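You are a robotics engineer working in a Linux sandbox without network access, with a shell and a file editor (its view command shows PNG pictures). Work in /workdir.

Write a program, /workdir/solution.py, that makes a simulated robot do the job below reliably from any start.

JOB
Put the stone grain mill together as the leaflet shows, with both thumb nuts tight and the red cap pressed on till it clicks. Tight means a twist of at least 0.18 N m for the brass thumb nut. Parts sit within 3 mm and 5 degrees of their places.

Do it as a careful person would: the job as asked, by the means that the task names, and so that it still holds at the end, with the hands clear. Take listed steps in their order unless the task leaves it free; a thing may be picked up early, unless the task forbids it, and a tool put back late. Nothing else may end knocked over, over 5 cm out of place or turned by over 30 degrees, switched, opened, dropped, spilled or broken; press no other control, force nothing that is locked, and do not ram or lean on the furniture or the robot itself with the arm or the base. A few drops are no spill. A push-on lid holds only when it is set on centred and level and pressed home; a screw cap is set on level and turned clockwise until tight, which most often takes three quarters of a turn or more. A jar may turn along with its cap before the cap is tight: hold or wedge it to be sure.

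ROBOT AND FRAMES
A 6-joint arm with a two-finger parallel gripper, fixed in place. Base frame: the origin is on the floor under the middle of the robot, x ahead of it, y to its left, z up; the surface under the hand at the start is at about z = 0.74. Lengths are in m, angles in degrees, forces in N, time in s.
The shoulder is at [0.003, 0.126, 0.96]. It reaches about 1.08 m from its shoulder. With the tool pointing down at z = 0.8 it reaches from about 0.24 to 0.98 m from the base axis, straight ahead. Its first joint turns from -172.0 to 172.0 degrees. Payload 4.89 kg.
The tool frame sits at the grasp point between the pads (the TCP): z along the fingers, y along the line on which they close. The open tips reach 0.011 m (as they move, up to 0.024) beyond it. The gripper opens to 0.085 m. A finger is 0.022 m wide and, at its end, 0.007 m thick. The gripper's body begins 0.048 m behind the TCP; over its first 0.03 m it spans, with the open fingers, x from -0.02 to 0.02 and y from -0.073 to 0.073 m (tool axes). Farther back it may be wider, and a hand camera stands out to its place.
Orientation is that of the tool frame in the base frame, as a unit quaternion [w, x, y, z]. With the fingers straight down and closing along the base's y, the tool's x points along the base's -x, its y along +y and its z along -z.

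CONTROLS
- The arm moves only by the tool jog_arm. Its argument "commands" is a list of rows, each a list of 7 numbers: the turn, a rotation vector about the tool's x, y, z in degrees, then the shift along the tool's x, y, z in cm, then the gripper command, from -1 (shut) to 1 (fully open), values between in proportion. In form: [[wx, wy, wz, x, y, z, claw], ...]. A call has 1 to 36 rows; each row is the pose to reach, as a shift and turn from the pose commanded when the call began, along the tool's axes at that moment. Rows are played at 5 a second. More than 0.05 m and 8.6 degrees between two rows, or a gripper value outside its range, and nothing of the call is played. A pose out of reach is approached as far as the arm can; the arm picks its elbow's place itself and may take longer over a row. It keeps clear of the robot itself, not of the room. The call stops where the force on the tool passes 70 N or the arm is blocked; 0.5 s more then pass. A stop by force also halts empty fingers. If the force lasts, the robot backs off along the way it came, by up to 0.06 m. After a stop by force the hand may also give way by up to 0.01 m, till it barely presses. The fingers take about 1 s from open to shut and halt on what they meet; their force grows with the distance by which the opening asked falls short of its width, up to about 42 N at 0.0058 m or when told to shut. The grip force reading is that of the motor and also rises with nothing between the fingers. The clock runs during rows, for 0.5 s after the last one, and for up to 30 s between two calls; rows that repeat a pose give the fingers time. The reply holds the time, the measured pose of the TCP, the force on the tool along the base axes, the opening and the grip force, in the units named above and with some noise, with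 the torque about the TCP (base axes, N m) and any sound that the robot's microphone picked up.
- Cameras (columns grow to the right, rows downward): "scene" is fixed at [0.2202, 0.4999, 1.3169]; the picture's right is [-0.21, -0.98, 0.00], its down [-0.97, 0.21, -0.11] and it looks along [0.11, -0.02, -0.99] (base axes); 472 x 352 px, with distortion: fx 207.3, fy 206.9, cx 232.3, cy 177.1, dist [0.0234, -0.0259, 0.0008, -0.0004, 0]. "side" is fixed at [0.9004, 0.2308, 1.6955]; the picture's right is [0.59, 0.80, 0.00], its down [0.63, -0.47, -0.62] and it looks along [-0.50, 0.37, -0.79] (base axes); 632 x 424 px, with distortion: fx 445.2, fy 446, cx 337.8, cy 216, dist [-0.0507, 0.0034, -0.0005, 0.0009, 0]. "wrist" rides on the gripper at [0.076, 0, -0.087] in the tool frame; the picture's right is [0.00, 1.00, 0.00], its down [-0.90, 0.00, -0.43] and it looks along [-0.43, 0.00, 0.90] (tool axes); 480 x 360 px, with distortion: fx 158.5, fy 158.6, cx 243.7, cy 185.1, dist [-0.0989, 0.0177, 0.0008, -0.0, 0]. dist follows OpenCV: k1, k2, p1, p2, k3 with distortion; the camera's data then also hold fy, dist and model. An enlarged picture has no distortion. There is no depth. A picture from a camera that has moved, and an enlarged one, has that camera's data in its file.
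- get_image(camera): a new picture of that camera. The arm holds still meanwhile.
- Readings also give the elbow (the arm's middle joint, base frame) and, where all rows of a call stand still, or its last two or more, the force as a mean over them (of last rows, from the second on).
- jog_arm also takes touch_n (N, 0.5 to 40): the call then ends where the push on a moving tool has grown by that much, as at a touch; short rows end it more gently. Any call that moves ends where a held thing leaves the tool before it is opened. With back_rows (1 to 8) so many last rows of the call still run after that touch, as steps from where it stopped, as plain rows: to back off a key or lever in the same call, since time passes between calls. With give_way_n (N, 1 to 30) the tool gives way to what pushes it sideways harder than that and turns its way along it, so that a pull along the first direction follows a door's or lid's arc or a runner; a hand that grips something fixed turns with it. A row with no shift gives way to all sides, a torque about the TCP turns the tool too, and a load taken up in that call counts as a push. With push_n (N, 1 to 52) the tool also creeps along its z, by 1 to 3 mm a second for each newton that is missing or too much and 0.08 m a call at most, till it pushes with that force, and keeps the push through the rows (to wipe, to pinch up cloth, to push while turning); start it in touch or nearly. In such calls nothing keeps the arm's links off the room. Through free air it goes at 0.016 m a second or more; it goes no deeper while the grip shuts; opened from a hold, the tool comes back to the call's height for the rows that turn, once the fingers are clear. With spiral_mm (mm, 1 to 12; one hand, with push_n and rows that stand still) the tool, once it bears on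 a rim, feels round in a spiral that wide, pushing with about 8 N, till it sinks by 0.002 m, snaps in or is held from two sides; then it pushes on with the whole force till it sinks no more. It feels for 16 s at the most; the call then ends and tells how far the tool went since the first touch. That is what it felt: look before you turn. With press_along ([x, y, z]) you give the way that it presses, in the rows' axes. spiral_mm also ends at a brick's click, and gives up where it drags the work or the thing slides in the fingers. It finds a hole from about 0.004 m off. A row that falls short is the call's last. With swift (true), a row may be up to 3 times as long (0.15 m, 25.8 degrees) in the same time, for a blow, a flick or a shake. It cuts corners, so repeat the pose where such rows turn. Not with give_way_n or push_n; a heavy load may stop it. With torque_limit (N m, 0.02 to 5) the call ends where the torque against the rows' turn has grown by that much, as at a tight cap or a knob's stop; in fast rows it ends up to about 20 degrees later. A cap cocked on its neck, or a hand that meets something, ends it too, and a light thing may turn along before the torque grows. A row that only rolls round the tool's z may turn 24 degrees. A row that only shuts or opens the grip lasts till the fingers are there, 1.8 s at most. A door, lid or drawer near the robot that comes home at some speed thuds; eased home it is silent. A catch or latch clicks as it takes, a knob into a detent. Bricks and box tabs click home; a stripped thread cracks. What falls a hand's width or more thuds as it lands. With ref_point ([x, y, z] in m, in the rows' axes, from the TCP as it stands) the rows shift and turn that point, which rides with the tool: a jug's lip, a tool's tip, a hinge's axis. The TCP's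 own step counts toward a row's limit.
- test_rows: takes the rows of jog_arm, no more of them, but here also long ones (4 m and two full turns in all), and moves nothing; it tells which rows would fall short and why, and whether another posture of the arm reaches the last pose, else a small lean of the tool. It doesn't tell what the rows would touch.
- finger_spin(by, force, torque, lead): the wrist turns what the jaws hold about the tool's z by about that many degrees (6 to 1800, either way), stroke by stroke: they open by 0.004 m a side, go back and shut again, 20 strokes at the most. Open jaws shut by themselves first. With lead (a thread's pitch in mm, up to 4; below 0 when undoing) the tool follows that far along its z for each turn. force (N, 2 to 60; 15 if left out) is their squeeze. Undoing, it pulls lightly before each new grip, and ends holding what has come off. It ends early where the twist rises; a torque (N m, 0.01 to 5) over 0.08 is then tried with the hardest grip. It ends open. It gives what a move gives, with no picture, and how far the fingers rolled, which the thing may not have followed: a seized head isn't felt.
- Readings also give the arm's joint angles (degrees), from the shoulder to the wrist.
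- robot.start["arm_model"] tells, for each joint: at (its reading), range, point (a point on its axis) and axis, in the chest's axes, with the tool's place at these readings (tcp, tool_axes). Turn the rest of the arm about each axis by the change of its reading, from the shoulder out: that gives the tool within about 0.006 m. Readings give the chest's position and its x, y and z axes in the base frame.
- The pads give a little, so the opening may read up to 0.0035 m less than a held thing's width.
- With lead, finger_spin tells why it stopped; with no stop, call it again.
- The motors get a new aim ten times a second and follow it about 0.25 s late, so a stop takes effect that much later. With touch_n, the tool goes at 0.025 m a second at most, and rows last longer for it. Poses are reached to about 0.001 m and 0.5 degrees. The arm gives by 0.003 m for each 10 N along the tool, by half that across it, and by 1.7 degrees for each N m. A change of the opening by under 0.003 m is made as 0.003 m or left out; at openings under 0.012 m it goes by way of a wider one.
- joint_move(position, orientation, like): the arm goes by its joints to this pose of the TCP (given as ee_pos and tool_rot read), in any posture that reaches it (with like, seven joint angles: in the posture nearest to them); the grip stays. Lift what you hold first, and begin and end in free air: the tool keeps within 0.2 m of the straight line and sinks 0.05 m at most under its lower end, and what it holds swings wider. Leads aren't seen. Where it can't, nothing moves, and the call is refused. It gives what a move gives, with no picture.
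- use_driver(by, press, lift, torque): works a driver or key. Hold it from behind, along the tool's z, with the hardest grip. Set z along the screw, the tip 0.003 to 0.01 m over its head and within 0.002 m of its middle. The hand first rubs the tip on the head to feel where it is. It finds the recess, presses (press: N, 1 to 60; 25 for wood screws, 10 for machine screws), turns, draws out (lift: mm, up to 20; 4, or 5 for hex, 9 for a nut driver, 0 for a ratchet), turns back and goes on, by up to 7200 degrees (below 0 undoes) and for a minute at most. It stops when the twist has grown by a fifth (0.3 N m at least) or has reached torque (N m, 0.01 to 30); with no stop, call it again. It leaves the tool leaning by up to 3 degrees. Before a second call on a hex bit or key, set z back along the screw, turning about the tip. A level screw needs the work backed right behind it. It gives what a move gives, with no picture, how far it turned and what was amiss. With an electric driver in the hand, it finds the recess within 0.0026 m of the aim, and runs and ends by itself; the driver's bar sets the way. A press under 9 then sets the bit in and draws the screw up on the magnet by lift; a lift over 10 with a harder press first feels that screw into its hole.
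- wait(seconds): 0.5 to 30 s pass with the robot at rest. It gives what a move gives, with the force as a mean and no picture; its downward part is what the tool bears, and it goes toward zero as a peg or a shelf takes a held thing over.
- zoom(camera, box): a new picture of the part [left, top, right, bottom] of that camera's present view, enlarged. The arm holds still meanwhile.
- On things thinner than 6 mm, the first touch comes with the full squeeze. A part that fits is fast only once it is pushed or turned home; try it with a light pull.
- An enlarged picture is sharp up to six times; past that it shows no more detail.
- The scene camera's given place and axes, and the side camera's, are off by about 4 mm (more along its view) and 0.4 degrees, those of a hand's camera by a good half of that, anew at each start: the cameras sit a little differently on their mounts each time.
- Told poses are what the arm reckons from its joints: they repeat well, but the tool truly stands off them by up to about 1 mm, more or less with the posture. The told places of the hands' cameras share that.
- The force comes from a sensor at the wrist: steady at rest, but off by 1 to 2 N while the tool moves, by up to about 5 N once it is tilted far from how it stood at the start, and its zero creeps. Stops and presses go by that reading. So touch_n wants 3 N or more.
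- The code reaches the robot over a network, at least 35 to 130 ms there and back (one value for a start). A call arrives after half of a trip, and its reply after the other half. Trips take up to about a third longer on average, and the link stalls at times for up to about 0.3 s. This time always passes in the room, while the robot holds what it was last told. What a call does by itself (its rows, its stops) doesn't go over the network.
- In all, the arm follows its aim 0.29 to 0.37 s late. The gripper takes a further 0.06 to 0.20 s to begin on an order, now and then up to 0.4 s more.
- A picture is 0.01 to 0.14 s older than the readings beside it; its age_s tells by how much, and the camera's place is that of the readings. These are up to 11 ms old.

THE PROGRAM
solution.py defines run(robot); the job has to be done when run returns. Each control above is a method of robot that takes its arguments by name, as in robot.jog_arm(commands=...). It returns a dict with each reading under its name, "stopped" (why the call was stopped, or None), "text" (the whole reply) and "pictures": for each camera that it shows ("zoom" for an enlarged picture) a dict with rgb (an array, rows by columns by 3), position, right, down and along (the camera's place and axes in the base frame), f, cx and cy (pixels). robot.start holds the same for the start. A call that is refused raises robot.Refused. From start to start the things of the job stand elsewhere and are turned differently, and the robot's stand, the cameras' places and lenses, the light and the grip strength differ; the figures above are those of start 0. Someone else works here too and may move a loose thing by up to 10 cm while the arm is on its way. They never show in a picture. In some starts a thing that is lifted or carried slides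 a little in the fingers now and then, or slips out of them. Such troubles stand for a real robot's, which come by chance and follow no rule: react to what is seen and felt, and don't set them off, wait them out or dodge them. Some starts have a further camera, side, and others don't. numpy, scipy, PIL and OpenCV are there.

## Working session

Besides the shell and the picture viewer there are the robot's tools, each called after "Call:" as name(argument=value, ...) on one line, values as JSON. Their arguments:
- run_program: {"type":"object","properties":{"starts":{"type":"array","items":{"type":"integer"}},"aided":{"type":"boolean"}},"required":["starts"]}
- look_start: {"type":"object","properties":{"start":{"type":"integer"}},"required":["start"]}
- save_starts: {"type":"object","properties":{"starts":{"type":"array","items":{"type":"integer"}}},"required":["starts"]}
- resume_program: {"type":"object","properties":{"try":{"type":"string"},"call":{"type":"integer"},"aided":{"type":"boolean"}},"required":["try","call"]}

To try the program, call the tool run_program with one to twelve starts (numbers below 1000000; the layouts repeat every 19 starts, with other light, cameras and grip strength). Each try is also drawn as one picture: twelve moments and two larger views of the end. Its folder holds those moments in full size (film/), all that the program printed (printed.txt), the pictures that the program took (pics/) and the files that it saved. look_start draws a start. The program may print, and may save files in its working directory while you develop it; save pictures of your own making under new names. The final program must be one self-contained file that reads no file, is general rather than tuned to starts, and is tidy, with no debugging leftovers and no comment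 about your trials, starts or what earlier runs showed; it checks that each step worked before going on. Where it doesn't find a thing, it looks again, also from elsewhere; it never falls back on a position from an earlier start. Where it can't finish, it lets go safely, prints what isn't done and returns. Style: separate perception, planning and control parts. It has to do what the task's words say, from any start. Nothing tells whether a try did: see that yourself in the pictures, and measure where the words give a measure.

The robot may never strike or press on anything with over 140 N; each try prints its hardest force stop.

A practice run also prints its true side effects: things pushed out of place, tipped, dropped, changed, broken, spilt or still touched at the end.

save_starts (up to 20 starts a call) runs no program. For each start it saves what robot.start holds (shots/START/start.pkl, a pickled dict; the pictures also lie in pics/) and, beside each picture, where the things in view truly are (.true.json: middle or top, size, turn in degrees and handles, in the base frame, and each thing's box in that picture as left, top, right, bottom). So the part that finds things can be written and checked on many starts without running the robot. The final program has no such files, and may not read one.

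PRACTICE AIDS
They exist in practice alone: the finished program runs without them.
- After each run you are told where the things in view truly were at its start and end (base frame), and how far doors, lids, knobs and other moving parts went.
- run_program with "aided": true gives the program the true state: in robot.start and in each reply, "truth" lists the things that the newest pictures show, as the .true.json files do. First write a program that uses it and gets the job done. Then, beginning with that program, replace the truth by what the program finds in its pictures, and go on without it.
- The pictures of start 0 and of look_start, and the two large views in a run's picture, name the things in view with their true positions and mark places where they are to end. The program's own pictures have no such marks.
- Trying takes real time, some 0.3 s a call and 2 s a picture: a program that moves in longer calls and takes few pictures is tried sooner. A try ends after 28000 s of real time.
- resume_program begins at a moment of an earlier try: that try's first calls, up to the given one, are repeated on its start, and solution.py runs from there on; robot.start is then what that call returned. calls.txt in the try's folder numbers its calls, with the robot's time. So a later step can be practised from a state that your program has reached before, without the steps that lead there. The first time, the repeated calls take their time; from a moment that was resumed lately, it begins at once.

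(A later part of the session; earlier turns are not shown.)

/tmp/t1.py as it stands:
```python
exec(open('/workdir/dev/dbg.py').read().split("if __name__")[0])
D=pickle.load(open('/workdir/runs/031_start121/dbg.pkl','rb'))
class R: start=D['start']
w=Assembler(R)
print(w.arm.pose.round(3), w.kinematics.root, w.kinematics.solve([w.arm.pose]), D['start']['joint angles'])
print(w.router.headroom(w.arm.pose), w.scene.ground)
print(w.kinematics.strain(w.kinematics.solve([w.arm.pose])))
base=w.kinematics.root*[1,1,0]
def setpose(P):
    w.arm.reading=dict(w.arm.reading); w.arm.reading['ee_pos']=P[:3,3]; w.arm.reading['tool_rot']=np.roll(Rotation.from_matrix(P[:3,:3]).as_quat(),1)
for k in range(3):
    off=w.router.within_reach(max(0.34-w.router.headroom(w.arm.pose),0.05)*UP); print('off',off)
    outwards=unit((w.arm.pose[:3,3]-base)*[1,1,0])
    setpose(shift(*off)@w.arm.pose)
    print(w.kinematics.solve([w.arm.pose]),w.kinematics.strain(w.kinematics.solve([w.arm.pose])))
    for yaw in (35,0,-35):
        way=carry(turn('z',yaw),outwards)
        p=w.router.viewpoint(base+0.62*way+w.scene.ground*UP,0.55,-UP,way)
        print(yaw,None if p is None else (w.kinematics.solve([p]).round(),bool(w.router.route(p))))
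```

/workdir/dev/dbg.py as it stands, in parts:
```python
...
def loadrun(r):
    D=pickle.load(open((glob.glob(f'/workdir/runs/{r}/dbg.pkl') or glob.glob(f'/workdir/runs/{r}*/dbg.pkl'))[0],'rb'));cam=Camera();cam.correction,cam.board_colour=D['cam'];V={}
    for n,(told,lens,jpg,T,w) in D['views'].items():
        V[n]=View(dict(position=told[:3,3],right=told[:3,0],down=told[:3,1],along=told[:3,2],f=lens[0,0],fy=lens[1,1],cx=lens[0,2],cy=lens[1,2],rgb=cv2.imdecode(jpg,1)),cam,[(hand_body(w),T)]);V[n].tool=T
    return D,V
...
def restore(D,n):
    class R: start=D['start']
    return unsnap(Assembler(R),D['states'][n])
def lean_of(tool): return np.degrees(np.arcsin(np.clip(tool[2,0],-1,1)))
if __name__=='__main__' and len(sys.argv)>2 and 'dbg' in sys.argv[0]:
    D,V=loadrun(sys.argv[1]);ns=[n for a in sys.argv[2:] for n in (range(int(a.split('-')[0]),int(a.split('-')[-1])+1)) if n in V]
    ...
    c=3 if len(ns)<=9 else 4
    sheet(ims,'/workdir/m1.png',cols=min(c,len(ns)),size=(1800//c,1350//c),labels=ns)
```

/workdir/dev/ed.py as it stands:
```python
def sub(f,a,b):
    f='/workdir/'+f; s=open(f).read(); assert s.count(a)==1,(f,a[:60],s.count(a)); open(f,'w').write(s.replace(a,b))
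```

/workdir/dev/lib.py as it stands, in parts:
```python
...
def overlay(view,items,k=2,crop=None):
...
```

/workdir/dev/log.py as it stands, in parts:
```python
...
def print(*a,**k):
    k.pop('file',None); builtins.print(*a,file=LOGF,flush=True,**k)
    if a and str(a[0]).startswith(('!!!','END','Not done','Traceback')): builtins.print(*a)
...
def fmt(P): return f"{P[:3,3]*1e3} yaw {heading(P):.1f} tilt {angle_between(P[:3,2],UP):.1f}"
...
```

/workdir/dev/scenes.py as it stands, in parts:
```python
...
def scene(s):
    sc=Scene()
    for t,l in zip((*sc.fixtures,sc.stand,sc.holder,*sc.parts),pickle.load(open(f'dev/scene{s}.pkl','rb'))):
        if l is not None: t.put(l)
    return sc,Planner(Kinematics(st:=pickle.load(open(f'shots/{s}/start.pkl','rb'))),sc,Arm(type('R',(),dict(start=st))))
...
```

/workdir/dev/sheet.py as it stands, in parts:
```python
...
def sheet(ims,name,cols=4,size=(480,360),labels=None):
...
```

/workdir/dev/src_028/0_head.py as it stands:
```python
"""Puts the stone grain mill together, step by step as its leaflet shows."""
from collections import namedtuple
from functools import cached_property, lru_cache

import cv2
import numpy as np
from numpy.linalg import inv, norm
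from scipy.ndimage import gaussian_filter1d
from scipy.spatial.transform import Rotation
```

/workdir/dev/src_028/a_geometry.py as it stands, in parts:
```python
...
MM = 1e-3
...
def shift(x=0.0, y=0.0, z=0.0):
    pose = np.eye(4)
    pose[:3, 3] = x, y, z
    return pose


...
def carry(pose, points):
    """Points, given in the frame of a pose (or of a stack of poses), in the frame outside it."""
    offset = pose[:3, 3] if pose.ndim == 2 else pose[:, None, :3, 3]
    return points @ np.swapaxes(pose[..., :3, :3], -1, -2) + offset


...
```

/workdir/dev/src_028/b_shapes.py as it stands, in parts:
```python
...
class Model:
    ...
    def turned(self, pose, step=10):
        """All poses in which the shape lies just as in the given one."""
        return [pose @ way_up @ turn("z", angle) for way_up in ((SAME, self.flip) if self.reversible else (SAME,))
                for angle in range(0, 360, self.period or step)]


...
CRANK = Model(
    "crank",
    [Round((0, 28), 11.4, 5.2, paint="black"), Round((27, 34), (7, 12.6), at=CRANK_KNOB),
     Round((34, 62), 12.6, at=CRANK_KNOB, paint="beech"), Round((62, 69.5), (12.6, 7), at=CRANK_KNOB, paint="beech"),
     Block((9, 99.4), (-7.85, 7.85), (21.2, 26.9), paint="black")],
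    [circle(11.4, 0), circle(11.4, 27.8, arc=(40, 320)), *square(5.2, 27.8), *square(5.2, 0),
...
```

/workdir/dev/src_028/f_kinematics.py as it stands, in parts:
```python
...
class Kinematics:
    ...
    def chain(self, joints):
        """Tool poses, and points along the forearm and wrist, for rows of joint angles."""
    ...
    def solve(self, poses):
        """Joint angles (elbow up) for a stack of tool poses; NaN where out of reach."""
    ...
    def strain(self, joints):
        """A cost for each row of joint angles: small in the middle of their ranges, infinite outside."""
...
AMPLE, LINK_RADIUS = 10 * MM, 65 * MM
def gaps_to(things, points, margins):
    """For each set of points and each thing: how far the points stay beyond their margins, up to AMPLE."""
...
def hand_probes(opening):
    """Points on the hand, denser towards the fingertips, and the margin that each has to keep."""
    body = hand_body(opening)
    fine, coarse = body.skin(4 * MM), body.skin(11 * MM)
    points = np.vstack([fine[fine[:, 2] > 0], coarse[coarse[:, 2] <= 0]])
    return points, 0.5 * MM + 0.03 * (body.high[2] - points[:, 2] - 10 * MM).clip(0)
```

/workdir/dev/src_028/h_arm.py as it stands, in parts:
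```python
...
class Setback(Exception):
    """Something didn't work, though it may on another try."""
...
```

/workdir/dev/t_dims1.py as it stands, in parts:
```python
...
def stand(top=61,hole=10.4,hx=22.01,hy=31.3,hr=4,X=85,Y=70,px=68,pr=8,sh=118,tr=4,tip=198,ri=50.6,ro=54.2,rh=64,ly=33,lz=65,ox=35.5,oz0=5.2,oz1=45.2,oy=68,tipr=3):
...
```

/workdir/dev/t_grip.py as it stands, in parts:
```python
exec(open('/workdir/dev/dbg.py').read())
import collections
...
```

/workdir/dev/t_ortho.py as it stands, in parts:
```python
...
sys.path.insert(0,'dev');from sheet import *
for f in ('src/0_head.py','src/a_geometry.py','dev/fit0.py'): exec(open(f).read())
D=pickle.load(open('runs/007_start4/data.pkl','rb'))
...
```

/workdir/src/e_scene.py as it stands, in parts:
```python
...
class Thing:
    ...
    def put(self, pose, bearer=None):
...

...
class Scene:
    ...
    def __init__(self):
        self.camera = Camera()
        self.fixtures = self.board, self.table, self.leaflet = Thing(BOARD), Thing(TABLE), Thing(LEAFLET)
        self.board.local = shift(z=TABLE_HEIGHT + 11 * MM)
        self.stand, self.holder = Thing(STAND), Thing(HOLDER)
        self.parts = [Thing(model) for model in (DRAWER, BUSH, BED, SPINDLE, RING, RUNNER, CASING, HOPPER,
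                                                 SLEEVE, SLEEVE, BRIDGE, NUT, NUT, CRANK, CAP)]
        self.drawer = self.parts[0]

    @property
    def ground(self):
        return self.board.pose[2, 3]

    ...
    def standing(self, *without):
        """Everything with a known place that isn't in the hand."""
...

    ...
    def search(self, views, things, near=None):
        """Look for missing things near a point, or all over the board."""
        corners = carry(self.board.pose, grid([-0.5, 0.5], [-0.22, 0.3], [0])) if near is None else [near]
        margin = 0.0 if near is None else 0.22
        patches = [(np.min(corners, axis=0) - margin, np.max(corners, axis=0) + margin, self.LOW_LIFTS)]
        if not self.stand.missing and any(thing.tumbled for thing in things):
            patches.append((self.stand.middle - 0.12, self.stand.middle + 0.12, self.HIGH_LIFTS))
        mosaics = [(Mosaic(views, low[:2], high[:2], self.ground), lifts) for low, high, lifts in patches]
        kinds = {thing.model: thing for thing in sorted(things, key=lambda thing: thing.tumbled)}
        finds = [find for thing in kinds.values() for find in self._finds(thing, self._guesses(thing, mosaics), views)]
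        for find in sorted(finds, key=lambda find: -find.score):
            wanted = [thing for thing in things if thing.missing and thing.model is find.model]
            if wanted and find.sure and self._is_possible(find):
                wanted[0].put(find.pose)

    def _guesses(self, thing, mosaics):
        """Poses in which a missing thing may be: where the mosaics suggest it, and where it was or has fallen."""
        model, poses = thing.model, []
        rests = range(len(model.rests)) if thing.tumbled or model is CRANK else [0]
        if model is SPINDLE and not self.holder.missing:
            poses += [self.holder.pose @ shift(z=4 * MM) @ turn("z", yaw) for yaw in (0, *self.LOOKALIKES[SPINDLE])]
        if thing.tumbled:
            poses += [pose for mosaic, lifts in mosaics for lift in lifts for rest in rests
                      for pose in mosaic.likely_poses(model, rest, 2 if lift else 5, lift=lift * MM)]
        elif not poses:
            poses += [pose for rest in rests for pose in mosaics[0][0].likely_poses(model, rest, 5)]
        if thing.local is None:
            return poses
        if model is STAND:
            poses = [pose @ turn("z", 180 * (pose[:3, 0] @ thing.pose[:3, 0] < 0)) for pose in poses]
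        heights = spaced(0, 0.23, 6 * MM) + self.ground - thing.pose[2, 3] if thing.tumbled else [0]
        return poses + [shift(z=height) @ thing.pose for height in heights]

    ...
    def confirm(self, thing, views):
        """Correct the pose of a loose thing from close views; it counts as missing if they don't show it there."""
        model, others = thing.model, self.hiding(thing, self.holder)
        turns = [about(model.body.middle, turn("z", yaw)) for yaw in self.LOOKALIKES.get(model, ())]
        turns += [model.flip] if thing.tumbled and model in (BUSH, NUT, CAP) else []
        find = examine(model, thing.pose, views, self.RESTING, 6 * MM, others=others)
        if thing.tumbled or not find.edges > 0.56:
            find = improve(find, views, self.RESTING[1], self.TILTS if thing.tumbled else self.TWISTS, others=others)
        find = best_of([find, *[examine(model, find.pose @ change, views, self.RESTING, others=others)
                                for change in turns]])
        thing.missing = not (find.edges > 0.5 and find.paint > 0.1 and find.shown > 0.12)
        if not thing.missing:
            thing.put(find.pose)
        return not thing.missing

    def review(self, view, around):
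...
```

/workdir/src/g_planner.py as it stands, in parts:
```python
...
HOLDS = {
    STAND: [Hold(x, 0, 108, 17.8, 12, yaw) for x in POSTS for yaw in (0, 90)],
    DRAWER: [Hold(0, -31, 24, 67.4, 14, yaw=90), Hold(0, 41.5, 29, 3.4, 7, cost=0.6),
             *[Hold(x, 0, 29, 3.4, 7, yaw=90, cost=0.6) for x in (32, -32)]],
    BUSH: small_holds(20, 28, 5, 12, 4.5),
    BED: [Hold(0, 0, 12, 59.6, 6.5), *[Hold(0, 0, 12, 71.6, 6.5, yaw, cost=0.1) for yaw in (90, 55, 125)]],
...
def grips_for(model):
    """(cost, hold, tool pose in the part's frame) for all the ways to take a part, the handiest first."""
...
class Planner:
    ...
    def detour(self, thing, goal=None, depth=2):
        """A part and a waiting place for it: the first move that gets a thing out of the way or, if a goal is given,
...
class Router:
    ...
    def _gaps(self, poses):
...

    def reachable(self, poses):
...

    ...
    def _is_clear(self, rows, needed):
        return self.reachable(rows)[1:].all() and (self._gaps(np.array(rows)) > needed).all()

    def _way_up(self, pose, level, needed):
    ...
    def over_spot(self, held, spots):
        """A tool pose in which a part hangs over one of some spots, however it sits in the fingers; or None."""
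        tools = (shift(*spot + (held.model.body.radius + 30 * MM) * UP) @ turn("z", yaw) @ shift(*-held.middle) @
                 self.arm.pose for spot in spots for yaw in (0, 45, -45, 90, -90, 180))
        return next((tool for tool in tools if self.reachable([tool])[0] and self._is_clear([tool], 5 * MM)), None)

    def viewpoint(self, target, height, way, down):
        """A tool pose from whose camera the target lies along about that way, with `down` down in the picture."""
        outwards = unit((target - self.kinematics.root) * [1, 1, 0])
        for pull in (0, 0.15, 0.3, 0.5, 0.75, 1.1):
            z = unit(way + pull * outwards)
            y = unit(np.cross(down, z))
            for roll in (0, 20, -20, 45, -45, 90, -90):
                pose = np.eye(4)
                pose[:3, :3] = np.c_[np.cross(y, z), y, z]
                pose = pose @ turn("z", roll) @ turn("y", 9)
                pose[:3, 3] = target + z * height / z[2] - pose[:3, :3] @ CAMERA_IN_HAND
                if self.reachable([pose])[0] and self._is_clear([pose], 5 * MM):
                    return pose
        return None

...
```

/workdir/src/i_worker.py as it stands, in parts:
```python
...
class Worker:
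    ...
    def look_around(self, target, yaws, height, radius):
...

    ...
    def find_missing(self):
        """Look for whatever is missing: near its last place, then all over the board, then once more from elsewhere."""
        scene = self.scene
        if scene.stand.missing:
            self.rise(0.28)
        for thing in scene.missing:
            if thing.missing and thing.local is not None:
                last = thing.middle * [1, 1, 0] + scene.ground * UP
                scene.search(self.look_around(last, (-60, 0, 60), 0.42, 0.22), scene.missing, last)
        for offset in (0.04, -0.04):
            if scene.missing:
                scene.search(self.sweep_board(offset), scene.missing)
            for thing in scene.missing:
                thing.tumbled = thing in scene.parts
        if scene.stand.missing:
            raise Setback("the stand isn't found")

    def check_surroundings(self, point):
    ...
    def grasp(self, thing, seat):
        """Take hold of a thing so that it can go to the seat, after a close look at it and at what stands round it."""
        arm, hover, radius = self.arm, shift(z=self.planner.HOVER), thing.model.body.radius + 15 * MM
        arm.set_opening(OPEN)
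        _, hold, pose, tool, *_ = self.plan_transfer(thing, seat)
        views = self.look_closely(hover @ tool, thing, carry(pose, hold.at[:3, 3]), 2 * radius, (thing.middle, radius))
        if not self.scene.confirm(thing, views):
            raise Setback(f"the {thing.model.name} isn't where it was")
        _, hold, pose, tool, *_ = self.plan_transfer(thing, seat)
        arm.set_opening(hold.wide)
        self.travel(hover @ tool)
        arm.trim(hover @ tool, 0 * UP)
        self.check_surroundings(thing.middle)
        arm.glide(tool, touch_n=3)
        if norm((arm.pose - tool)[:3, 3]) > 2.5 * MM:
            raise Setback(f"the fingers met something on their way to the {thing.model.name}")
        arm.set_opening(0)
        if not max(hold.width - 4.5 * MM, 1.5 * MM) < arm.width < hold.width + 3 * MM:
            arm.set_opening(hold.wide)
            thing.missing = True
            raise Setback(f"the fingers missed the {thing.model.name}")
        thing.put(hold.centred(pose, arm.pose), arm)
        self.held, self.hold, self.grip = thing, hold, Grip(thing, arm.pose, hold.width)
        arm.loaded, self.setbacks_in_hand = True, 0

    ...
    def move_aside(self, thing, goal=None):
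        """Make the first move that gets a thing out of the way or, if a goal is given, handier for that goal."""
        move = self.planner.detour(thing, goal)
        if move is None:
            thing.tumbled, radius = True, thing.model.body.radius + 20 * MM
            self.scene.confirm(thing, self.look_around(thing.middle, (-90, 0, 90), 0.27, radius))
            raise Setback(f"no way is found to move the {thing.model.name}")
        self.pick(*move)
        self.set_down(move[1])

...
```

```bash
cd /workdir; grep -n -A6 "^LEAFLET\|^TABLE\|^BOARD" src/b_shapes.py; grep -n "SETBACK\|found\|MISSING\|FORCED" runs/031_start114/log.txt | tail -30 | cut -c1-220; echo; grep -n "SETBACK\|found\|MISSING\|FORCED" runs/031_start119/log.txt | tail -24 | cut -c1-220;  echo; grep -n "SETBACK\|found\|MISSING\|FORCED" runs/031_start124/log.txt | tail -24 | cut -c1-220
```

```text
121:TABLE_HEIGHT = 0.74
122-POSTS = (68, -68)
123-PLATE, SHOULDER, POST_TOP = 61, 121, 198
124-KNOB_AXIS = shift(z=18.5 * MM) @ turn("x", 90)
125-CRANK_KNOB = shift(89 * MM)
126-SHEET = turn("x", 60)
127-
128:BOARD = Model("board", [Block((-419, 419), (-169, 169), (-12, -2), paint="board")],
129-              rectangle((-419, 419), (-169, 169), 0), period=180)
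130:LEAFLET = Model("leaflet",
131-                [Block((-210, 210), (0, 297), (-4, 0), SHEET, "paper"), Block((-210, 210), (0, 195), (-4, 0))],
132-                rectangle((-210, 210), (0, 297), 0, at=SHEET))
133-# The table top, and the space beside and behind the board that is left to other things.
134:TABLE = Model("table", [Block((-900, 900), (-200, 460), (-60, -13)), Block((-900, 900), (450, 500), (0, 900)),
135-                        Block((-900, -500), (-200, 460), (-11, 110)), Block((520, 900), (-200, 460), (-11, 70)),
136-                        Block((-900, -280), (240, 460), (-11, 110))], [])
137-CORRIDOR = Model("way of the flour catcher", [Block((-65, 65), (-200, -70), (0, 100))], [])
138-HOLDER = Model("holder", [Block((-27, 163), (-28, 28), (0, 20), paint="beech")],
139-               [*rectangle((-27, 163), (-28, 28), 20, 3), circle(7.8, 20), circle(12, 20, 56.2)])
140-STAND = Model(
75:!!! FORCED DROP bed stone [311.91 -17.8  210.96]
76:!!! SETBACK forced #169
79:   bed stone found [ 17.84 517.44  11.03] yaw 178.6 tilt 0.2 cpu 17 [([0.018, 0.518, 0.762], 0)]
130:!!! FORCED DROP white ring [111.72  -6.75 204.21]
131:!!! SETBACK forced #271
134:   white ring found [215.1  428.83   6.3 ] yaw -0.3 tilt 0.0 cpu 21 [([0.215, 0.429, 0.756], 0)]
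142:!!! SETBACK things aren't where they were #295
145:   sleeve found [533.1  711.02  19.88] yaw -7.6 tilt 13.7 cpu 3 [([0.308, 0.382, 0.777], 0), ([0.202, 0.537, 0.76], 90)]
254:!!! SETBACK the sleeve isn't where it was #509
257:   sleeve found [532.63 710.8   19.83] yaw -8.4 tilt 13.4 cpu 2 [([0.302, 0.497, 0.899], 0), ([0.202, 0.537, 0.76], 90)]
261:!!! SETBACK the sleeve isn't where it was #539
264:   sleeve found [532.71 710.79  19.86] yaw -10.4 tilt 13.5 cpu 2 [([0.302, 0.497, 0.899], 0), ([0.202, 0.537, 0.76], 90)]
268:!!! SETBACK the sleeve isn't where it was #569
271:   sleeve found [533.85 710.73  20.42] yaw -12.2 tilt 13.7 cpu 2 [([0.302, 0.497, 0.899], 0), ([0.202, 0.537, 0.76], 90)]
275:!!! SETBACK the sleeve isn't where it was #599
278:   sleeve found [533.84 710.72  20.22] yaw -11.6 tilt 13.8 cpu 2 [([0.302, 0.497, 0.899], 0), ([0.202, 0.537, 0.76], 90)]
283:!!! SETBACK the sleeve isn't where it was #629
286:   sleeve found [533.59 710.99  19.67] yaw -14.4 tilt 14.0 cpu 2 [([0.302, 0.497, 0.899], 0), ([0.202, 0.537, 0.76], 90)]
291:!!! SETBACK the sleeve isn't where it was #659
294:   sleeve found [533.3  710.96  19.41] yaw -15.8 tilt 14.0 cpu 2 [([0.302, 0.497, 0.899], 0), ([0.202, 0.537, 0.76], 90)]
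298:!!! SETBACK the sleeve isn't where it was #689
301:   sleeve found [534.39 711.11  19.46] yaw -17.0 tilt 14.0 cpu 2 [([0.302, 0.497, 0.899], 0), ([0.202, 0.537, 0.76], 90)]
306:!!! SETBACK the sleeve isn't where it was #719

60:!!! FORCED DROP bed stone [-233.7   -13.12  217.39]
61:!!! SETBACK forced #145
64:   bed stone found [151.74 546.16  19.92] yaw 4.3 tilt 16.7 cpu 17 [([0.152, 0.546, 0.773], 19)]
94:!!! FORCED DROP spindle [-111.75   37.49   97.78]
95:!!! SETBACK forced #208
98:   spindle found [150.76 587.53  10.08] yaw -89.9 tilt 91.9 cpu 116 [([0.325, 0.621, 0.806], 55)]
100:!!! SETBACK no way is found to move the spindle #236
103:   spindle found [508.99 715.22  -3.01] yaw -86.9 tilt 90.5 cpu 114 [([0.325, 0.621, 0.806], 55)]
106:!!! SETBACK no way is found to move the spindle #264
109:!!! SETBACK no way is found to move the spindle #272
113:!!! SETBACK no way is found to move the spindle #279
116:!!! SETBACK no way is found to move the spindle #286
120:!!! SETBACK no way is found to move the spindle #293
124:Not done: spindle, white ring, runner stone, casing, hopper, sleeve, sleeve, bridge bar, thumb nut, thumb nut, crank, red cap; no way is found to move the spindle.
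125:!!! SETBACK no way is found to move the spindle #300

8:   stand found [489.61 706.55  98.37] yaw -0.6 tilt 0.1 cpu 3 [([0.49, 0.707, 0.851], 0)]
42:!!! FORCED DROP bronze bush [  0.45  -0.39 208.91]
50:!!! SETBACK the bronze bush isn't seen in its place #132
53:   bronze bush found [455.66 716.7   73.84] yaw -9.8 tilt 175.8 cpu 28 [([0.456, 0.716, 0.827], 180)]
56:!!! SETBACK no way is found to move the bronze bush #145
60:!!! SETBACK no way is found to move the bronze bush #152
64:!!! SETBACK no way is found to move the bronze bush #159
69:!!! SETBACK there is no room to take the bronze bush #167
74:!!! SETBACK no way is found to move the bronze bush #174
78:!!! SETBACK no way is found to move the bronze bush #181
140:!!! FORCED DROP bed stone [-364.01  -55.58  209.9 ]
141:!!! SETBACK forced #293
144:   bed stone found [127.27 659.06  11.53] yaw -1.1 tilt 0.2 cpu 15 [([0.128, 0.66, 0.762], 0)]
433:!!! FORCED DROP crank [  0.59   0.77 227.31]
439:!!! SETBACK the crank isn't seen in its place #800
442:   crank found [616.46 817.75   7.59] yaw -99.0 tilt 89.6 cpu 45 [([0.616, 0.818, 0.76], 89)]
444:!!! SETBACK no way is found to move the crank #817
447:!!! SETBACK no way is found to move the crank #828
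450:!!! SETBACK no way is found to move the crank #839
453:!!! SETBACK no way is found to move the crank #850
456:!!! SETBACK no way is found to move the crank #860
459:!!! SETBACK no way is found to move the crank #871
462:Not done: crank, red cap; no way is found to move the crank.
463:!!! SETBACK no way is found to move the crank #882
```

```bash
cd /workdir; cat src/b_shapes.py
```

```text
# ======================================================================================
# Shapes, in mm: the hand, the workplace, and the mill's parts as they stand when fitted
# ======================================================================================

OPEN = 85 * MM
PAD_HALF_WIDTH = 11 * MM
CAMERA_IN_HAND = np.array([76, 0, -87]) * MM
LENS = shift(*CAMERA_IN_HAND) @ turn("y", -25.5)


def tip_reach(width):
    """How far the fingertips reach beyond the TCP at an opening; they swing on links."""
    return np.sqrt((57.5 * MM) ** 2 - (width / 2 - 5.7 * MM) ** 2) - 33 * MM


@lru_cache(maxsize=60)
def _hand(width):
    gap, tip = width / 2, tip_reach(width * MM) / MM
    solids = []
    for side in (1, -1):
        joint, knuckle = (0, side * (gap + 25.5), tip - 51), (0, side * (55 + width / 7.5), -66)
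        solids += [Block((-11, 11), (side * gap, side * (gap + 7.5)), (tip - 37.5, tip)),
                   Block((-8, 8), (side * gap, side * (gap + 14)), (tip - 37.5, tip - 7)),
                   strut((0, side * (gap + 8), tip - 33), joint, 17, 13),
                   strut((0, side * (gap + 7.5), tip - 40), (0, side * 13, -80), 39, 12),
                   strut(joint, knuckle, 27, 14), strut(knuckle, (0, side * 30, -84), 27, 16)]
    return Body(solids + [Block((-20, 20), (-40, 40), (-100, -55)), Round((-100, -78), (38, 26)),
                          Round((-200, -100), 40), Block((-46, -20), (-15, 15), (-125, -80)),
                          strut((37, 0, -122), (72, 0, -104), 14, 12), Block((-13, 13), (-13, 13), (-26, -1), LENS)])


def hand_body(width):
    """The gripper and its camera in the tool frame, at an opening."""
    return _hand(int(np.clip(round(width / MM), 0, 85)))


def circle(radius, z, x=0.0, y=0.0, arc=(0, 360), at=SAME):
    """Points and tangents along a round edge."""
    count = int(np.clip((arc[1] - arc[0]) * DEGREE * radius / 1.5, 20, 90))
    angles = np.linspace(*arc, count, endpoint=False) * DEGREE
    cos, sin, zero = np.cos(angles), np.sin(angles), np.zeros(count)
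    points = carry(at, np.c_[x + radius * cos, y + radius * sin, z + zero] * MM)
    return points, np.c_[-sin, cos, zero] @ at[:3, :3].T


def line(first, last, at=SAME):
    """Points and tangents along a straight edge."""
    first, last = carry(at, np.array([first, last]) * MM)
    count = int(np.clip(norm(last - first) / (1.5 * MM), 6, 30))
    shares = (np.arange(count)[:, None] + 1) / (count + 1)
    return first + shares * (last - first), np.tile(unit(last - first), (count, 1))


def rectangle(x, y, z, corner=0.0, at=SAME):
    """The four straight edges of a rectangle, short of its rounded corners."""
    return ([line((x[0] + corner, side, z), (x[1] - corner, side, z), at) for side in y] +
            [line((side, y[0] + corner, z), (side, y[1] - corner, z), at) for side in x])


def square(half, z):
    return rectangle((-half, half), (-half, half), z)


def lying(height, roll=90):
    """The rest of a part that is rolled over, its origin that high above the ground."""
    return shift(z=height * MM) @ turn("x", roll)


class Model:
    """A shape: its solids, the edges that show in pictures, and the round solids whose flanks show.

    It looks the same after a turn by `period` degrees about its z (0: after any turn) and, if it is `reversible`,
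    upside down. `rests` are the poses in which it may stand or lie; the edges of its `underside` show only from below.
    """

    def __init__(self, name, solids, edges, flanks=(), period=360, rests=(SAME,), underside=(), reversible=False):
        self.name, self.body, self.edges, self.underside = name, Body(solids), edges, underside
        self.flanks, self.period, self.rests = [solids[index] for index in flanks], period, rests
        self.height, self.reversible = self.body.high[2], reversible
        self.flip = about(self.body.middle, turn("x", 180))

    @cached_property
    def dabs(self):
        """(paint, points) pairs that cover the painted solids."""
        return [(solid.paint, solid.skin(self.body.radius / 9)) for solid in self.body.solids if solid.paint]

    def edges_from(self, eye):
        """All edge points and tangents as they lie for an eye at the given place."""
        edges = [*self.edges, *(self.underside if eye[2] < 0 else ())]
        for solid in self.flanks:
            x, y, z = carry(solid.back, eye)
            cosine = (solid.outer[0] + solid.flare * (z - solid.z[0])) / (np.hypot(x, y) + 1e-9)
            for side in (-1, 1) if abs(cosine) < 0.7 else ():
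                angle = np.arctan2(y, x) + side * np.arccos(cosine)
                ends = np.c_[solid.outer * np.cos(angle), solid.outer * np.sin(angle), solid.z]
                edges.append(line(*ends / MM, solid.at))
        return np.vstack([edge[0] for edge in edges]), np.vstack([edge[1] for edge in edges])

    def turned(self, pose, step=10):
        """All poses in which the shape lies just as in the given one."""
        return [pose @ way_up @ turn("z", angle) for way_up in ((SAME, self.flip) if self.reversible else (SAME,))
                for angle in range(0, 360, self.period or step)]


def turned_part(name, z, outer, inner, bevel, paint, neck=0):
    """A tube with bevelled ends, which may stand on a narrower neck."""
    foot, top = z
    solids = [Round((foot, top - bevel), outer, inner, paint=paint),
              Round((top - bevel, top), (outer, outer - bevel), (inner, inner + bevel), paint=paint)]
    edges = [circle(outer - bevel, top), circle(outer, top - bevel), circle(inner + bevel, top),
             circle(inner, top - bevel), circle(outer, foot + bevel)]
    underside, rests = [circle(outer - bevel, foot), circle(inner + bevel, 0)], [SAME, lying(outer)]
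    if neck:
        solids.append(Round((0, foot), neck, inner, paint=paint))
        edges.append(circle(neck, bevel))
        underside += [circle(neck - bevel, 0), circle(neck, foot)]
        rests.append(lying(top, 180))
    return Model(name, solids, edges, range(0, len(solids), 2), 0, rests, underside, reversible=not neck)


TABLE_HEIGHT = 0.74
POSTS = (68, -68)
PLATE, SHOULDER, POST_TOP = 61, 121, 198
KNOB_AXIS = shift(z=18.5 * MM) @ turn("x", 90)
CRANK_KNOB = shift(89 * MM)
SHEET = turn("x", 60)

BOARD = Model("board", [Block((-419, 419), (-169, 169), (-12, -2), paint="board")],
              rectangle((-419, 419), (-169, 169), 0), period=180)
LEAFLET = Model("leaflet",
                [Block((-210, 210), (0, 297), (-4, 0), SHEET, "paper"), Block((-210, 210), (0, 195), (-4, 0))],
                rectangle((-210, 210), (0, 297), 0, at=SHEET))
# The table top, and the space beside and behind the board that is left to other things.
TABLE = Model("table", [Block((-900, 900), (-200, 460), (-60, -13)), Block((-900, 900), (450, 500), (0, 900)),
                        Block((-900, -500), (-200, 460), (-11, 110)), Block((520, 900), (-200, 460), (-11, 70)),
                        Block((-900, -280), (240, 460), (-11, 110))], [])
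CORRIDOR = Model("way of the flour catcher", [Block((-65, 65), (-200, -70), (0, 100))], [])
HOLDER = Model("holder", [Block((-27, 163), (-28, 28), (0, 20), paint="beech")],
               [*rectangle((-27, 163), (-28, 28), 20, 3), circle(7.8, 20), circle(12, 20, 56.2)])
STAND = Model(
    "stand",
    [*[Round(z, radius, at=shift(x * MM)) for x in POSTS
       for z, radius in (((PLATE, SHOULDER), 8.9), ((SHOULDER, POST_TOP - 1), 4))],
     Block((-85, 85), (-70, 70), (46, PLATE), paint="beech"), Block((-85, 85), (-70, 70), (0, 6.4)),
     Block((-83, -35.1), (-68.2, 68.2), (0, 46)), Block((35.1, 83), (-68.2, 68.2), (0, 46)),
     Block((-36, 36), (19, 68.2), (0, 46)), Round((PLATE, PLATE + 3.5), 53.9, 50.3),
     Block((-10, 10), (30.5, 36), (PLATE, PLATE + 4)), Block((-10, 10), (-36, -30.5), (PLATE, PLATE + 4))],
    [*rectangle((-85, 85), (-70, 70), PLATE, 6), circle(10.3, PLATE), circle(53.9, PLATE), circle(50.3, PLATE),
     circle(3.9, PLATE, 22, -31.55), circle(3.9, PLATE, -22, -31.55),
     *[circle(radius, z, x) for x in POSTS for radius, z in ((8.9, SHOULDER), (3, POST_TOP))],
     *[line((x, -68.2, 6.4), (x, -68.2, 46)) for x in (35.1, -35.1)],
     *[line((-35, -70, z), (35, -70, z)) for z in (6.4, 46)]],
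    flanks=range(4))
DRAWER = Model(
    "flour catcher",
    [Round((53.6, 62), 9.2, at=KNOB_AXIS, paint="brass"), Round((43, 53.6), 5, at=KNOB_AXIS),
     Block((-33.7, 33.7), (-43.2, 43.2), (0, 3), paint="beech"),
     *[Block((side * 30.3, side * 33.7), (-43.2, 43.2), (0, 36)) for side in (1, -1)],
     *[Block((-33.7, 33.7), (side * 39.8, side * 43.2), (0, 36)) for side in (1, -1)]],
    [*rectangle((-33.7, 33.7), (-43.2, 43.2), 36, 3), *rectangle((-30.3, 30.3), (-39.8, 39.8), 36, 1),
     *rectangle((-33.7, 33.7), (-43.2, 43.2), 0, 3), circle(9.2, 53.6, at=KNOB_AXIS), circle(9.2, 61.4, at=KNOB_AXIS)],
    flanks=(0, 1))
BUSH = turned_part("bronze bush", (14, 26), 14, 7.2, 1, "bronze", neck=9.9)
BED = Model(
    "bed stone",
    [Round((0, 20), 29.8, 14.6, paint="stone"), *[Round((0, 20), 5.8, at=turn("z", angle) @ shift(30 * MM))
                                                  for side in (0, 180) for angle in range(side - 48, side + 49, 12)]],
    [circle(14.6, 20), *[edge for z in (0, 20) for side in (1, -1) for edge in
                         (circle(35.8, z, arc=(side * 90 + 36, side * 90 + 144)),
                          line((-19, side * 29.8, z), (19, side * 29.8, z)))]],
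    period=180)
SPINDLE = Model(
    "spindle",
    [Round((159, 167), 3.5), Round((0, 26), 7), Block((-4.9, 4.9), (-4.9, 4.9), (26, 159), paint="mirror")],
    [circle(2.7, 168), circle(3.5, 167.2), *square(4, 159), *square(4.9, 158), *square(4.9, 27.6),
     circle(6, 27), circle(7, 26), circle(7, 1),
     *[line((x, y, z), (x, y, z + 64)) for x in (4.85, -4.85) for y in (4.85, -4.85) for z in (29, 93)]],
    flanks=(0, 1), period=90, rests=(SAME, lying(7, 91), lying(7, 70), lying(62, 110)))
RING = turned_part("white ring", (0, 9), 12.5, 7.5, 0.85, "white")
RUNNER = Model("runner stone", [Round((0, 18), 35.8, 5.2, paint="stone"), Round((18, 32.3), 14.4, 5.2, paint="steel")],
               [circle(35.8, 18), circle(35.8, 0), circle(14.4, 32.3), *square(5.15, 32.3),
                circle(3.8, 18, 19.4), circle(3.8, 18, -19.4)], flanks=(0, 1), period=180)
CASING = Model("casing", [Round((0, 58), 49, 40.5, paint="beech")],
               [circle(48.9, 56.4), circle(40.3, 56.6), circle(48.9, 1.5)],
               flanks=(0,), period=0, rests=(SAME, lying(49)), underside=[circle(40.3, 1.4)], reversible=True)
HOPPER = Model("hopper",
               [Round((35, 52.3), 49, 48, paint="copper"), Round((9, 35), (22, 49), (21, 48), paint="copper"),
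                Round((6, 8.5), 48.9, 21), Round((0, 6), 40, 38)],
               [circle(49.05, 51.8), circle(48.3, 36.3), circle(49.05, 31.6), circle(49.1, 9), circle(20.7, 7)],
               flanks=(0,), period=0, rests=(SAME, lying(49)))
SLEEVE = turned_part("sleeve", (0, 50), 8.9, 4.4, 0.8, "black")
BRIDGE = Model("bridge bar", [Block((-83, 83), (-14, 14), (0, 12), paint="walnut")],
               [*rectangle((-83, 83), (-14, 14), 11.5, 4), *rectangle((-83, 83), (-14, 14), 0.5, 4),
                *[circle(4.75, 11.6, x) for x in POSTS], circle(8.5, 11.6)], period=180)
NUT = turned_part("thumb nut", (4, 15), 13.8, 4.2, 0.85, "brass", neck=10)
CRANK = Model(
    "crank",
    [Round((0, 28), 11.4, 5.2, paint="black"), Round((27, 34), (7, 12.6), at=CRANK_KNOB),
     Round((34, 62), 12.6, at=CRANK_KNOB, paint="beech"), Round((62, 69.5), (12.6, 7), at=CRANK_KNOB, paint="beech"),
     Block((9, 99.4), (-7.85, 7.85), (21.2, 26.9), paint="black")],
    [circle(11.4, 0), circle(11.4, 27.8, arc=(40, 320)), *square(5.2, 27.8), *square(5.2, 0),
     circle(7, 69.4, 89), circle(12.6, 62, 89),
     *[line((13, y, z), (97, y, z)) for y in (7.85, -7.85) for z in (21.2, 26.9)],
     *[line((99.4, -6, z), (99.4, 6, z)) for z in (21.2, 26.9)]],
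    flanks=range(4), rests=(SAME, lying(11.1, 87.4), lying(11.1, -87.4)))
CAP = Model("red cap", [Round((0, 13), 12, paint="red"), Round((13, 15.1), (12, 10), paint="red")],
            [circle(12, 13), circle(10, 15.1), circle(12, 0.8)], flanks=(0,), period=0,
            rests=(SAME, lying(12), lying(15, 180)), underside=[circle(11.2, 0), circle(3.8, 0)])
```

```bash
cd /workdir; rm -rf dev/src_031; cp -r src dev/src_031; cat > /tmp/e1.py <<'EOF'
exec(open('/workdir/dev/ed.py').read())
sub('src/g_planner.py','''        return self.reachable(rows)[1:].all() and (self._gaps(np.array(rows)) > needed).all()
''','''        """Whether rows keep their distance from everything and, from the first that is well in reach on, stay so."""
        reached = self.reachable(rows)
        return reached[np.argmax(reached):].all() and (self._gaps(np.array(rows)) > needed).all()
''')
sub('src/g_planner.py','if self.reachable([tool])[0] and self._is_clear([tool], 5 * MM))','if self._is_clear([tool], 5 * MM))')
sub('src/g_planner.py','if self.reachable([pose])[0] and self._is_clear([pose], 5 * MM):','if self._is_clear([pose], 5 * MM):')
sub('src/e_scene.py','''        self.drawer = self.parts[0]

''','''        self.drawer = self.parts[0]
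        # For each model, the places at which it was taken to be and couldn't be had.
        self.doubts = defaultdict(list)

''')
sub('src/e_scene.py','''        for find in sorted(finds, key=lambda find: -find.score):
            wanted''','''        for find in sorted(map(self._discounted, finds), key=lambda find: -find.score):
            wanted''')
sub('src/e_scene.py','''    def _guesses(self''','''    def doubt(self, thing):
        """Count a thing as missing, and hold its place against it. A part that misleads twice may have tumbled."""
        self.doubts[thing.model].append(thing.middle)
        thing.missing = True
        thing.tumbled |= thing in self.parts and len(self.doubts[thing.model]) > 1

    def _discounted(self, find):
        middle = carry(find.pose, find.model.body.middle)
        count = sum(norm(place - middle) < 15 * MM for place in self.doubts[find.model])
        return find._replace(edges=find.edges - 0.1 * count)

    def _guesses(self''')
sub('src/e_scene.py','''        thing.missing = not (find.edges > 0.5 and find.paint > 0.1 and find.shown > 0.12)
        if not thing.missing:
            thing.put(find.pose)
        return not thing.missing
''','''        if find.edges > 0.5 and find.paint > 0.1 and find.shown > 0.12:
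            thing.put(find.pose)
        else:
            self.doubt(thing)
        return not thing.missing
''')
sub('src/0_head.py','from collections import namedtuple','from collections import defaultdict, namedtuple')
sub('src/i_worker.py','''                thing.tumbled = thing in scene.parts
        if scene.stand.missing:''','''                thing.tumbled = thing in scene.parts
        for thing in scene.missing:
            scene.doubts[thing.model].clear()
        if scene.stand.missing:''')
sub('src/i_worker.py','''            thing.missing = True
            raise Setback(f"the fingers missed the {thing.model.name}")
''','''            self.scene.doubt(thing)
            raise Setback(f"the fingers missed the {thing.model.name}")
        self.scene.doubts[thing.model].clear()
''')
sub('src/i_worker.py','''            self.scene.confirm(thing, self.look_around(thing.middle, (-90, 0, 90), 0.27, radius))
            raise Setback(f"no way is found to move the {thing.model.name}")
''','''            seen = self.scene.confirm(thing, self.look_around(thing.middle, (-90, 0, 90), 0.27, radius))
            move = seen and self.planner.detour(thing, goal)
        if not move:
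            self.scene.doubt(thing)
            raise Setback(f"no way is found to move the {thing.model.name}")
''')
EOF
python3 /tmp/e1.py; dev/build.sh; cat dev/lib.py | head -30; cat dev/unsnap.py; python3 /tmp/t1.py
```

```text
2358 solution.py
import pickle,sys,glob,time
sys.path.insert(0,'/workdir/dev');from sheet import *
for f in sorted(glob.glob('/workdir/src/*.py')): exec(compile(open(f).read(),f,'exec'))
np.set_printoptions(precision=2,suppress=True,linewidth=200)
def overlay(view,items,k=2,crop=None):
    im=cv2.resize(view.rgb.astype('u1'),None,fx=k,fy=k,interpolation=cv2.INTER_CUBIC);A=[]
    for model,pose in items:
        s=Sighting(view,model,pose)
        if not len(s): continue
        px=s.expected(pose)[0];A.append(px)
        for p in px: cv2.circle(im,(int((p[0]+.5)*k*16-8),int((p[1]+.5)*k*16-8)),12,(0,255,255),-1,cv2.LINE_AA,4)
    if crop and A:
        A=np.vstack(A);lo=np.maximum((A.min(0)-crop)*k,0).astype(int);hi=((A.max(0)+crop)*k).astype(int);im=im[lo[1]:hi[1],lo[0]:hi[0]]
    return im
def fmt(P):
    return f"{P[:3,3]*1e3} yaw {heading(P):.2f} tilt {angle_between(P[:3,2],UP):.2f}"
def unsnap(w,S):
    sc=w.scene
    w.arm.reading,w.arm.aim,w.arm.opening=S['reading'],S['aim'],S['opening'];sc.camera.correction,sc.camera.board_colour=S['cam']
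    for t,(l,b,m,*tu) in zip((*sc.fixtures,sc.stand,sc.holder,*sc.parts),S['things']):
        t.local,t.bearer,t.missing,t.tumbled=l,{'stand':sc.stand,'arm':w.arm,None:None}[b],m,any(tu)
        if b=='arm':
            w.held,w.hold=t,HOLDS[t.model][S['hold']]; w.grip=Grip(t,w.arm.pose,w.hold.width)
            w.grip.pinch,w.grip.seen,w.grip.edges=S.get('grip') or (S['pinch'],S['seen'],0)
    w.placed={STEPS[k]:sc.parts[v] for k,v in S.get('placed',{}).items()};w.arm.loaded=w.held is not None
    w.fast={STEPS[k] for k in S.get('fast',[])}
    return w
[[-1.    0.   -0.    0.3 ]
 [ 0.    1.   -0.    0.32]
 [-0.   -0.   -1.    1.07]
 [ 0.    0.    0.    1.  ]] [0.06 0.   0.96] [[ 32.79 -15.44 113.54  98.04  90.1   32.9 ]] [32.8, -15.5, 0.0, 113.6, 98.1, 90.1, 32.9]
0.31001844332482664 0.751
[inf]
off [0.   0.   0.01]
[[ 32.79 -15.7  111.52  95.75  90.1   32.9 ]] [inf]
35 (array([[ 77.,  35.,  32.,  58.,  92., -11.]]), True)
0 (array([[ 42.,  35.,  32.,  58.,  92., -11.]]), True)
-35 (array([[  7.,  35.,  32.,  58.,  92., -11.]]), True)
off [0.   0.   0.01]
[[ 32.79 -15.88 109.44  93.5   90.1   32.9 ]] [inf]
35 (array([[ 77.,  35.,  32.,  58.,  92., -11.]]), True)
0 (array([[ 42.,  35.,  32.,  58.,  92., -11.]]), True)
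-35 (array([[  7.,  35.,  32.,  58.,  92., -11.]]), True)
off [0.   0.   0.01]
[[ 32.79 -15.97 107.31  91.28  90.1   32.9 ]] [inf]
35 (array([[ 77.,  35.,  32.,  58.,  92., -11.]]), True)
0 (array([[ 42.,  35.,  32.,  58.,  92., -11.]]), True)
-35 (array([[  7.,  35.,  32.,  58.,  92., -11.]]), True)
```

```bash
cd /workdir; cat > /tmp/t2.py <<'EOF'
exec(open('/workdir/dev/dbg.py').read().split("if __name__")[0])
D,V=loadrun('031_start124')
print(sorted(k for k in D['states'] if k!='end')[-12:])
n=max(k for k in D['states'] if k!='end' and k<860)
w=restore(D,n); sc=w.scene
t=[p for p in sc.parts if p.model is CRANK][0]
print(fmt(t.pose), 'in board',carry(inv(sc.board.pose),t.middle)*1e3,'in leaflet',carry(inv(sc.leaflet.pose),t.middle)*1e3, 'root',w.kinematics.root, norm((t.middle-w.kinematics.root)[:2]))
for c,hold,grip in grips_for(CRANK):
    tools=[p@grip for p in CRANK.turned(t.pose)]
    T=tools[0]
    if abs(T[2,1])<.25 and T[2,2]<-.5:
        J=w.kinematics.solve([T,shift(z=.05)@T]); st=w.kinematics.strain(J)
        others=sc.standing(t)
        g=gaps_to(others,carry(np.array([T]),hand_probes(hold.wide)[0]),hand_probes(hold.wide)[1])[0]
        gl=gaps_to(others,w.kinematics.chain(J)[1],LINK_RADIUS).min(0)
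        print(HOLDS[CRANK].index(hold),'%.2f'%c,st,[(o.model.name,round(x*1e3,1)) for o,x in zip(others,g) if x<0],[(o.model.name,round(x*1e3,1)) for o,x in zip(others,gl) if x<0])
ns=sorted(V)[-3:]
sheet([overlay(V[k],[(CRANK,t.pose)]) for k in ns],'/workdir/m1.png',cols=3,size=(600,450),labels=ns)
EOF
python3 /tmp/t2.py
```

```text
[755, 760, 766, 779, 788, 801, 818, 829, 840, 851, 861, 872]Traceback (most recent call last):
    m, n = a.shape[-2:]
    ^^^^
ValueError: not enough values to unpack (expected 2, got 0)

During handling of the above exception, another exception occurred:

Traceback (most recent call last):
  File "/tmp/t2.py", line 7, in <module>
    print(fmt(t.pose), 'in board',carry(inv(sc.board.pose),t.middle)*1e3,'in leaflet',carry(inv(sc.leaflet.pose),t.middle)*1e3, 'root',w.kinematics.root, norm((t.middle-w.kinematics.root)[:2]))
                                                                                            ~~~^^^^^^^^^^^^^^^^^
numpy.linalg.LinAlgError: 0-dimensional array given. Array must be at least two-dimensional
```

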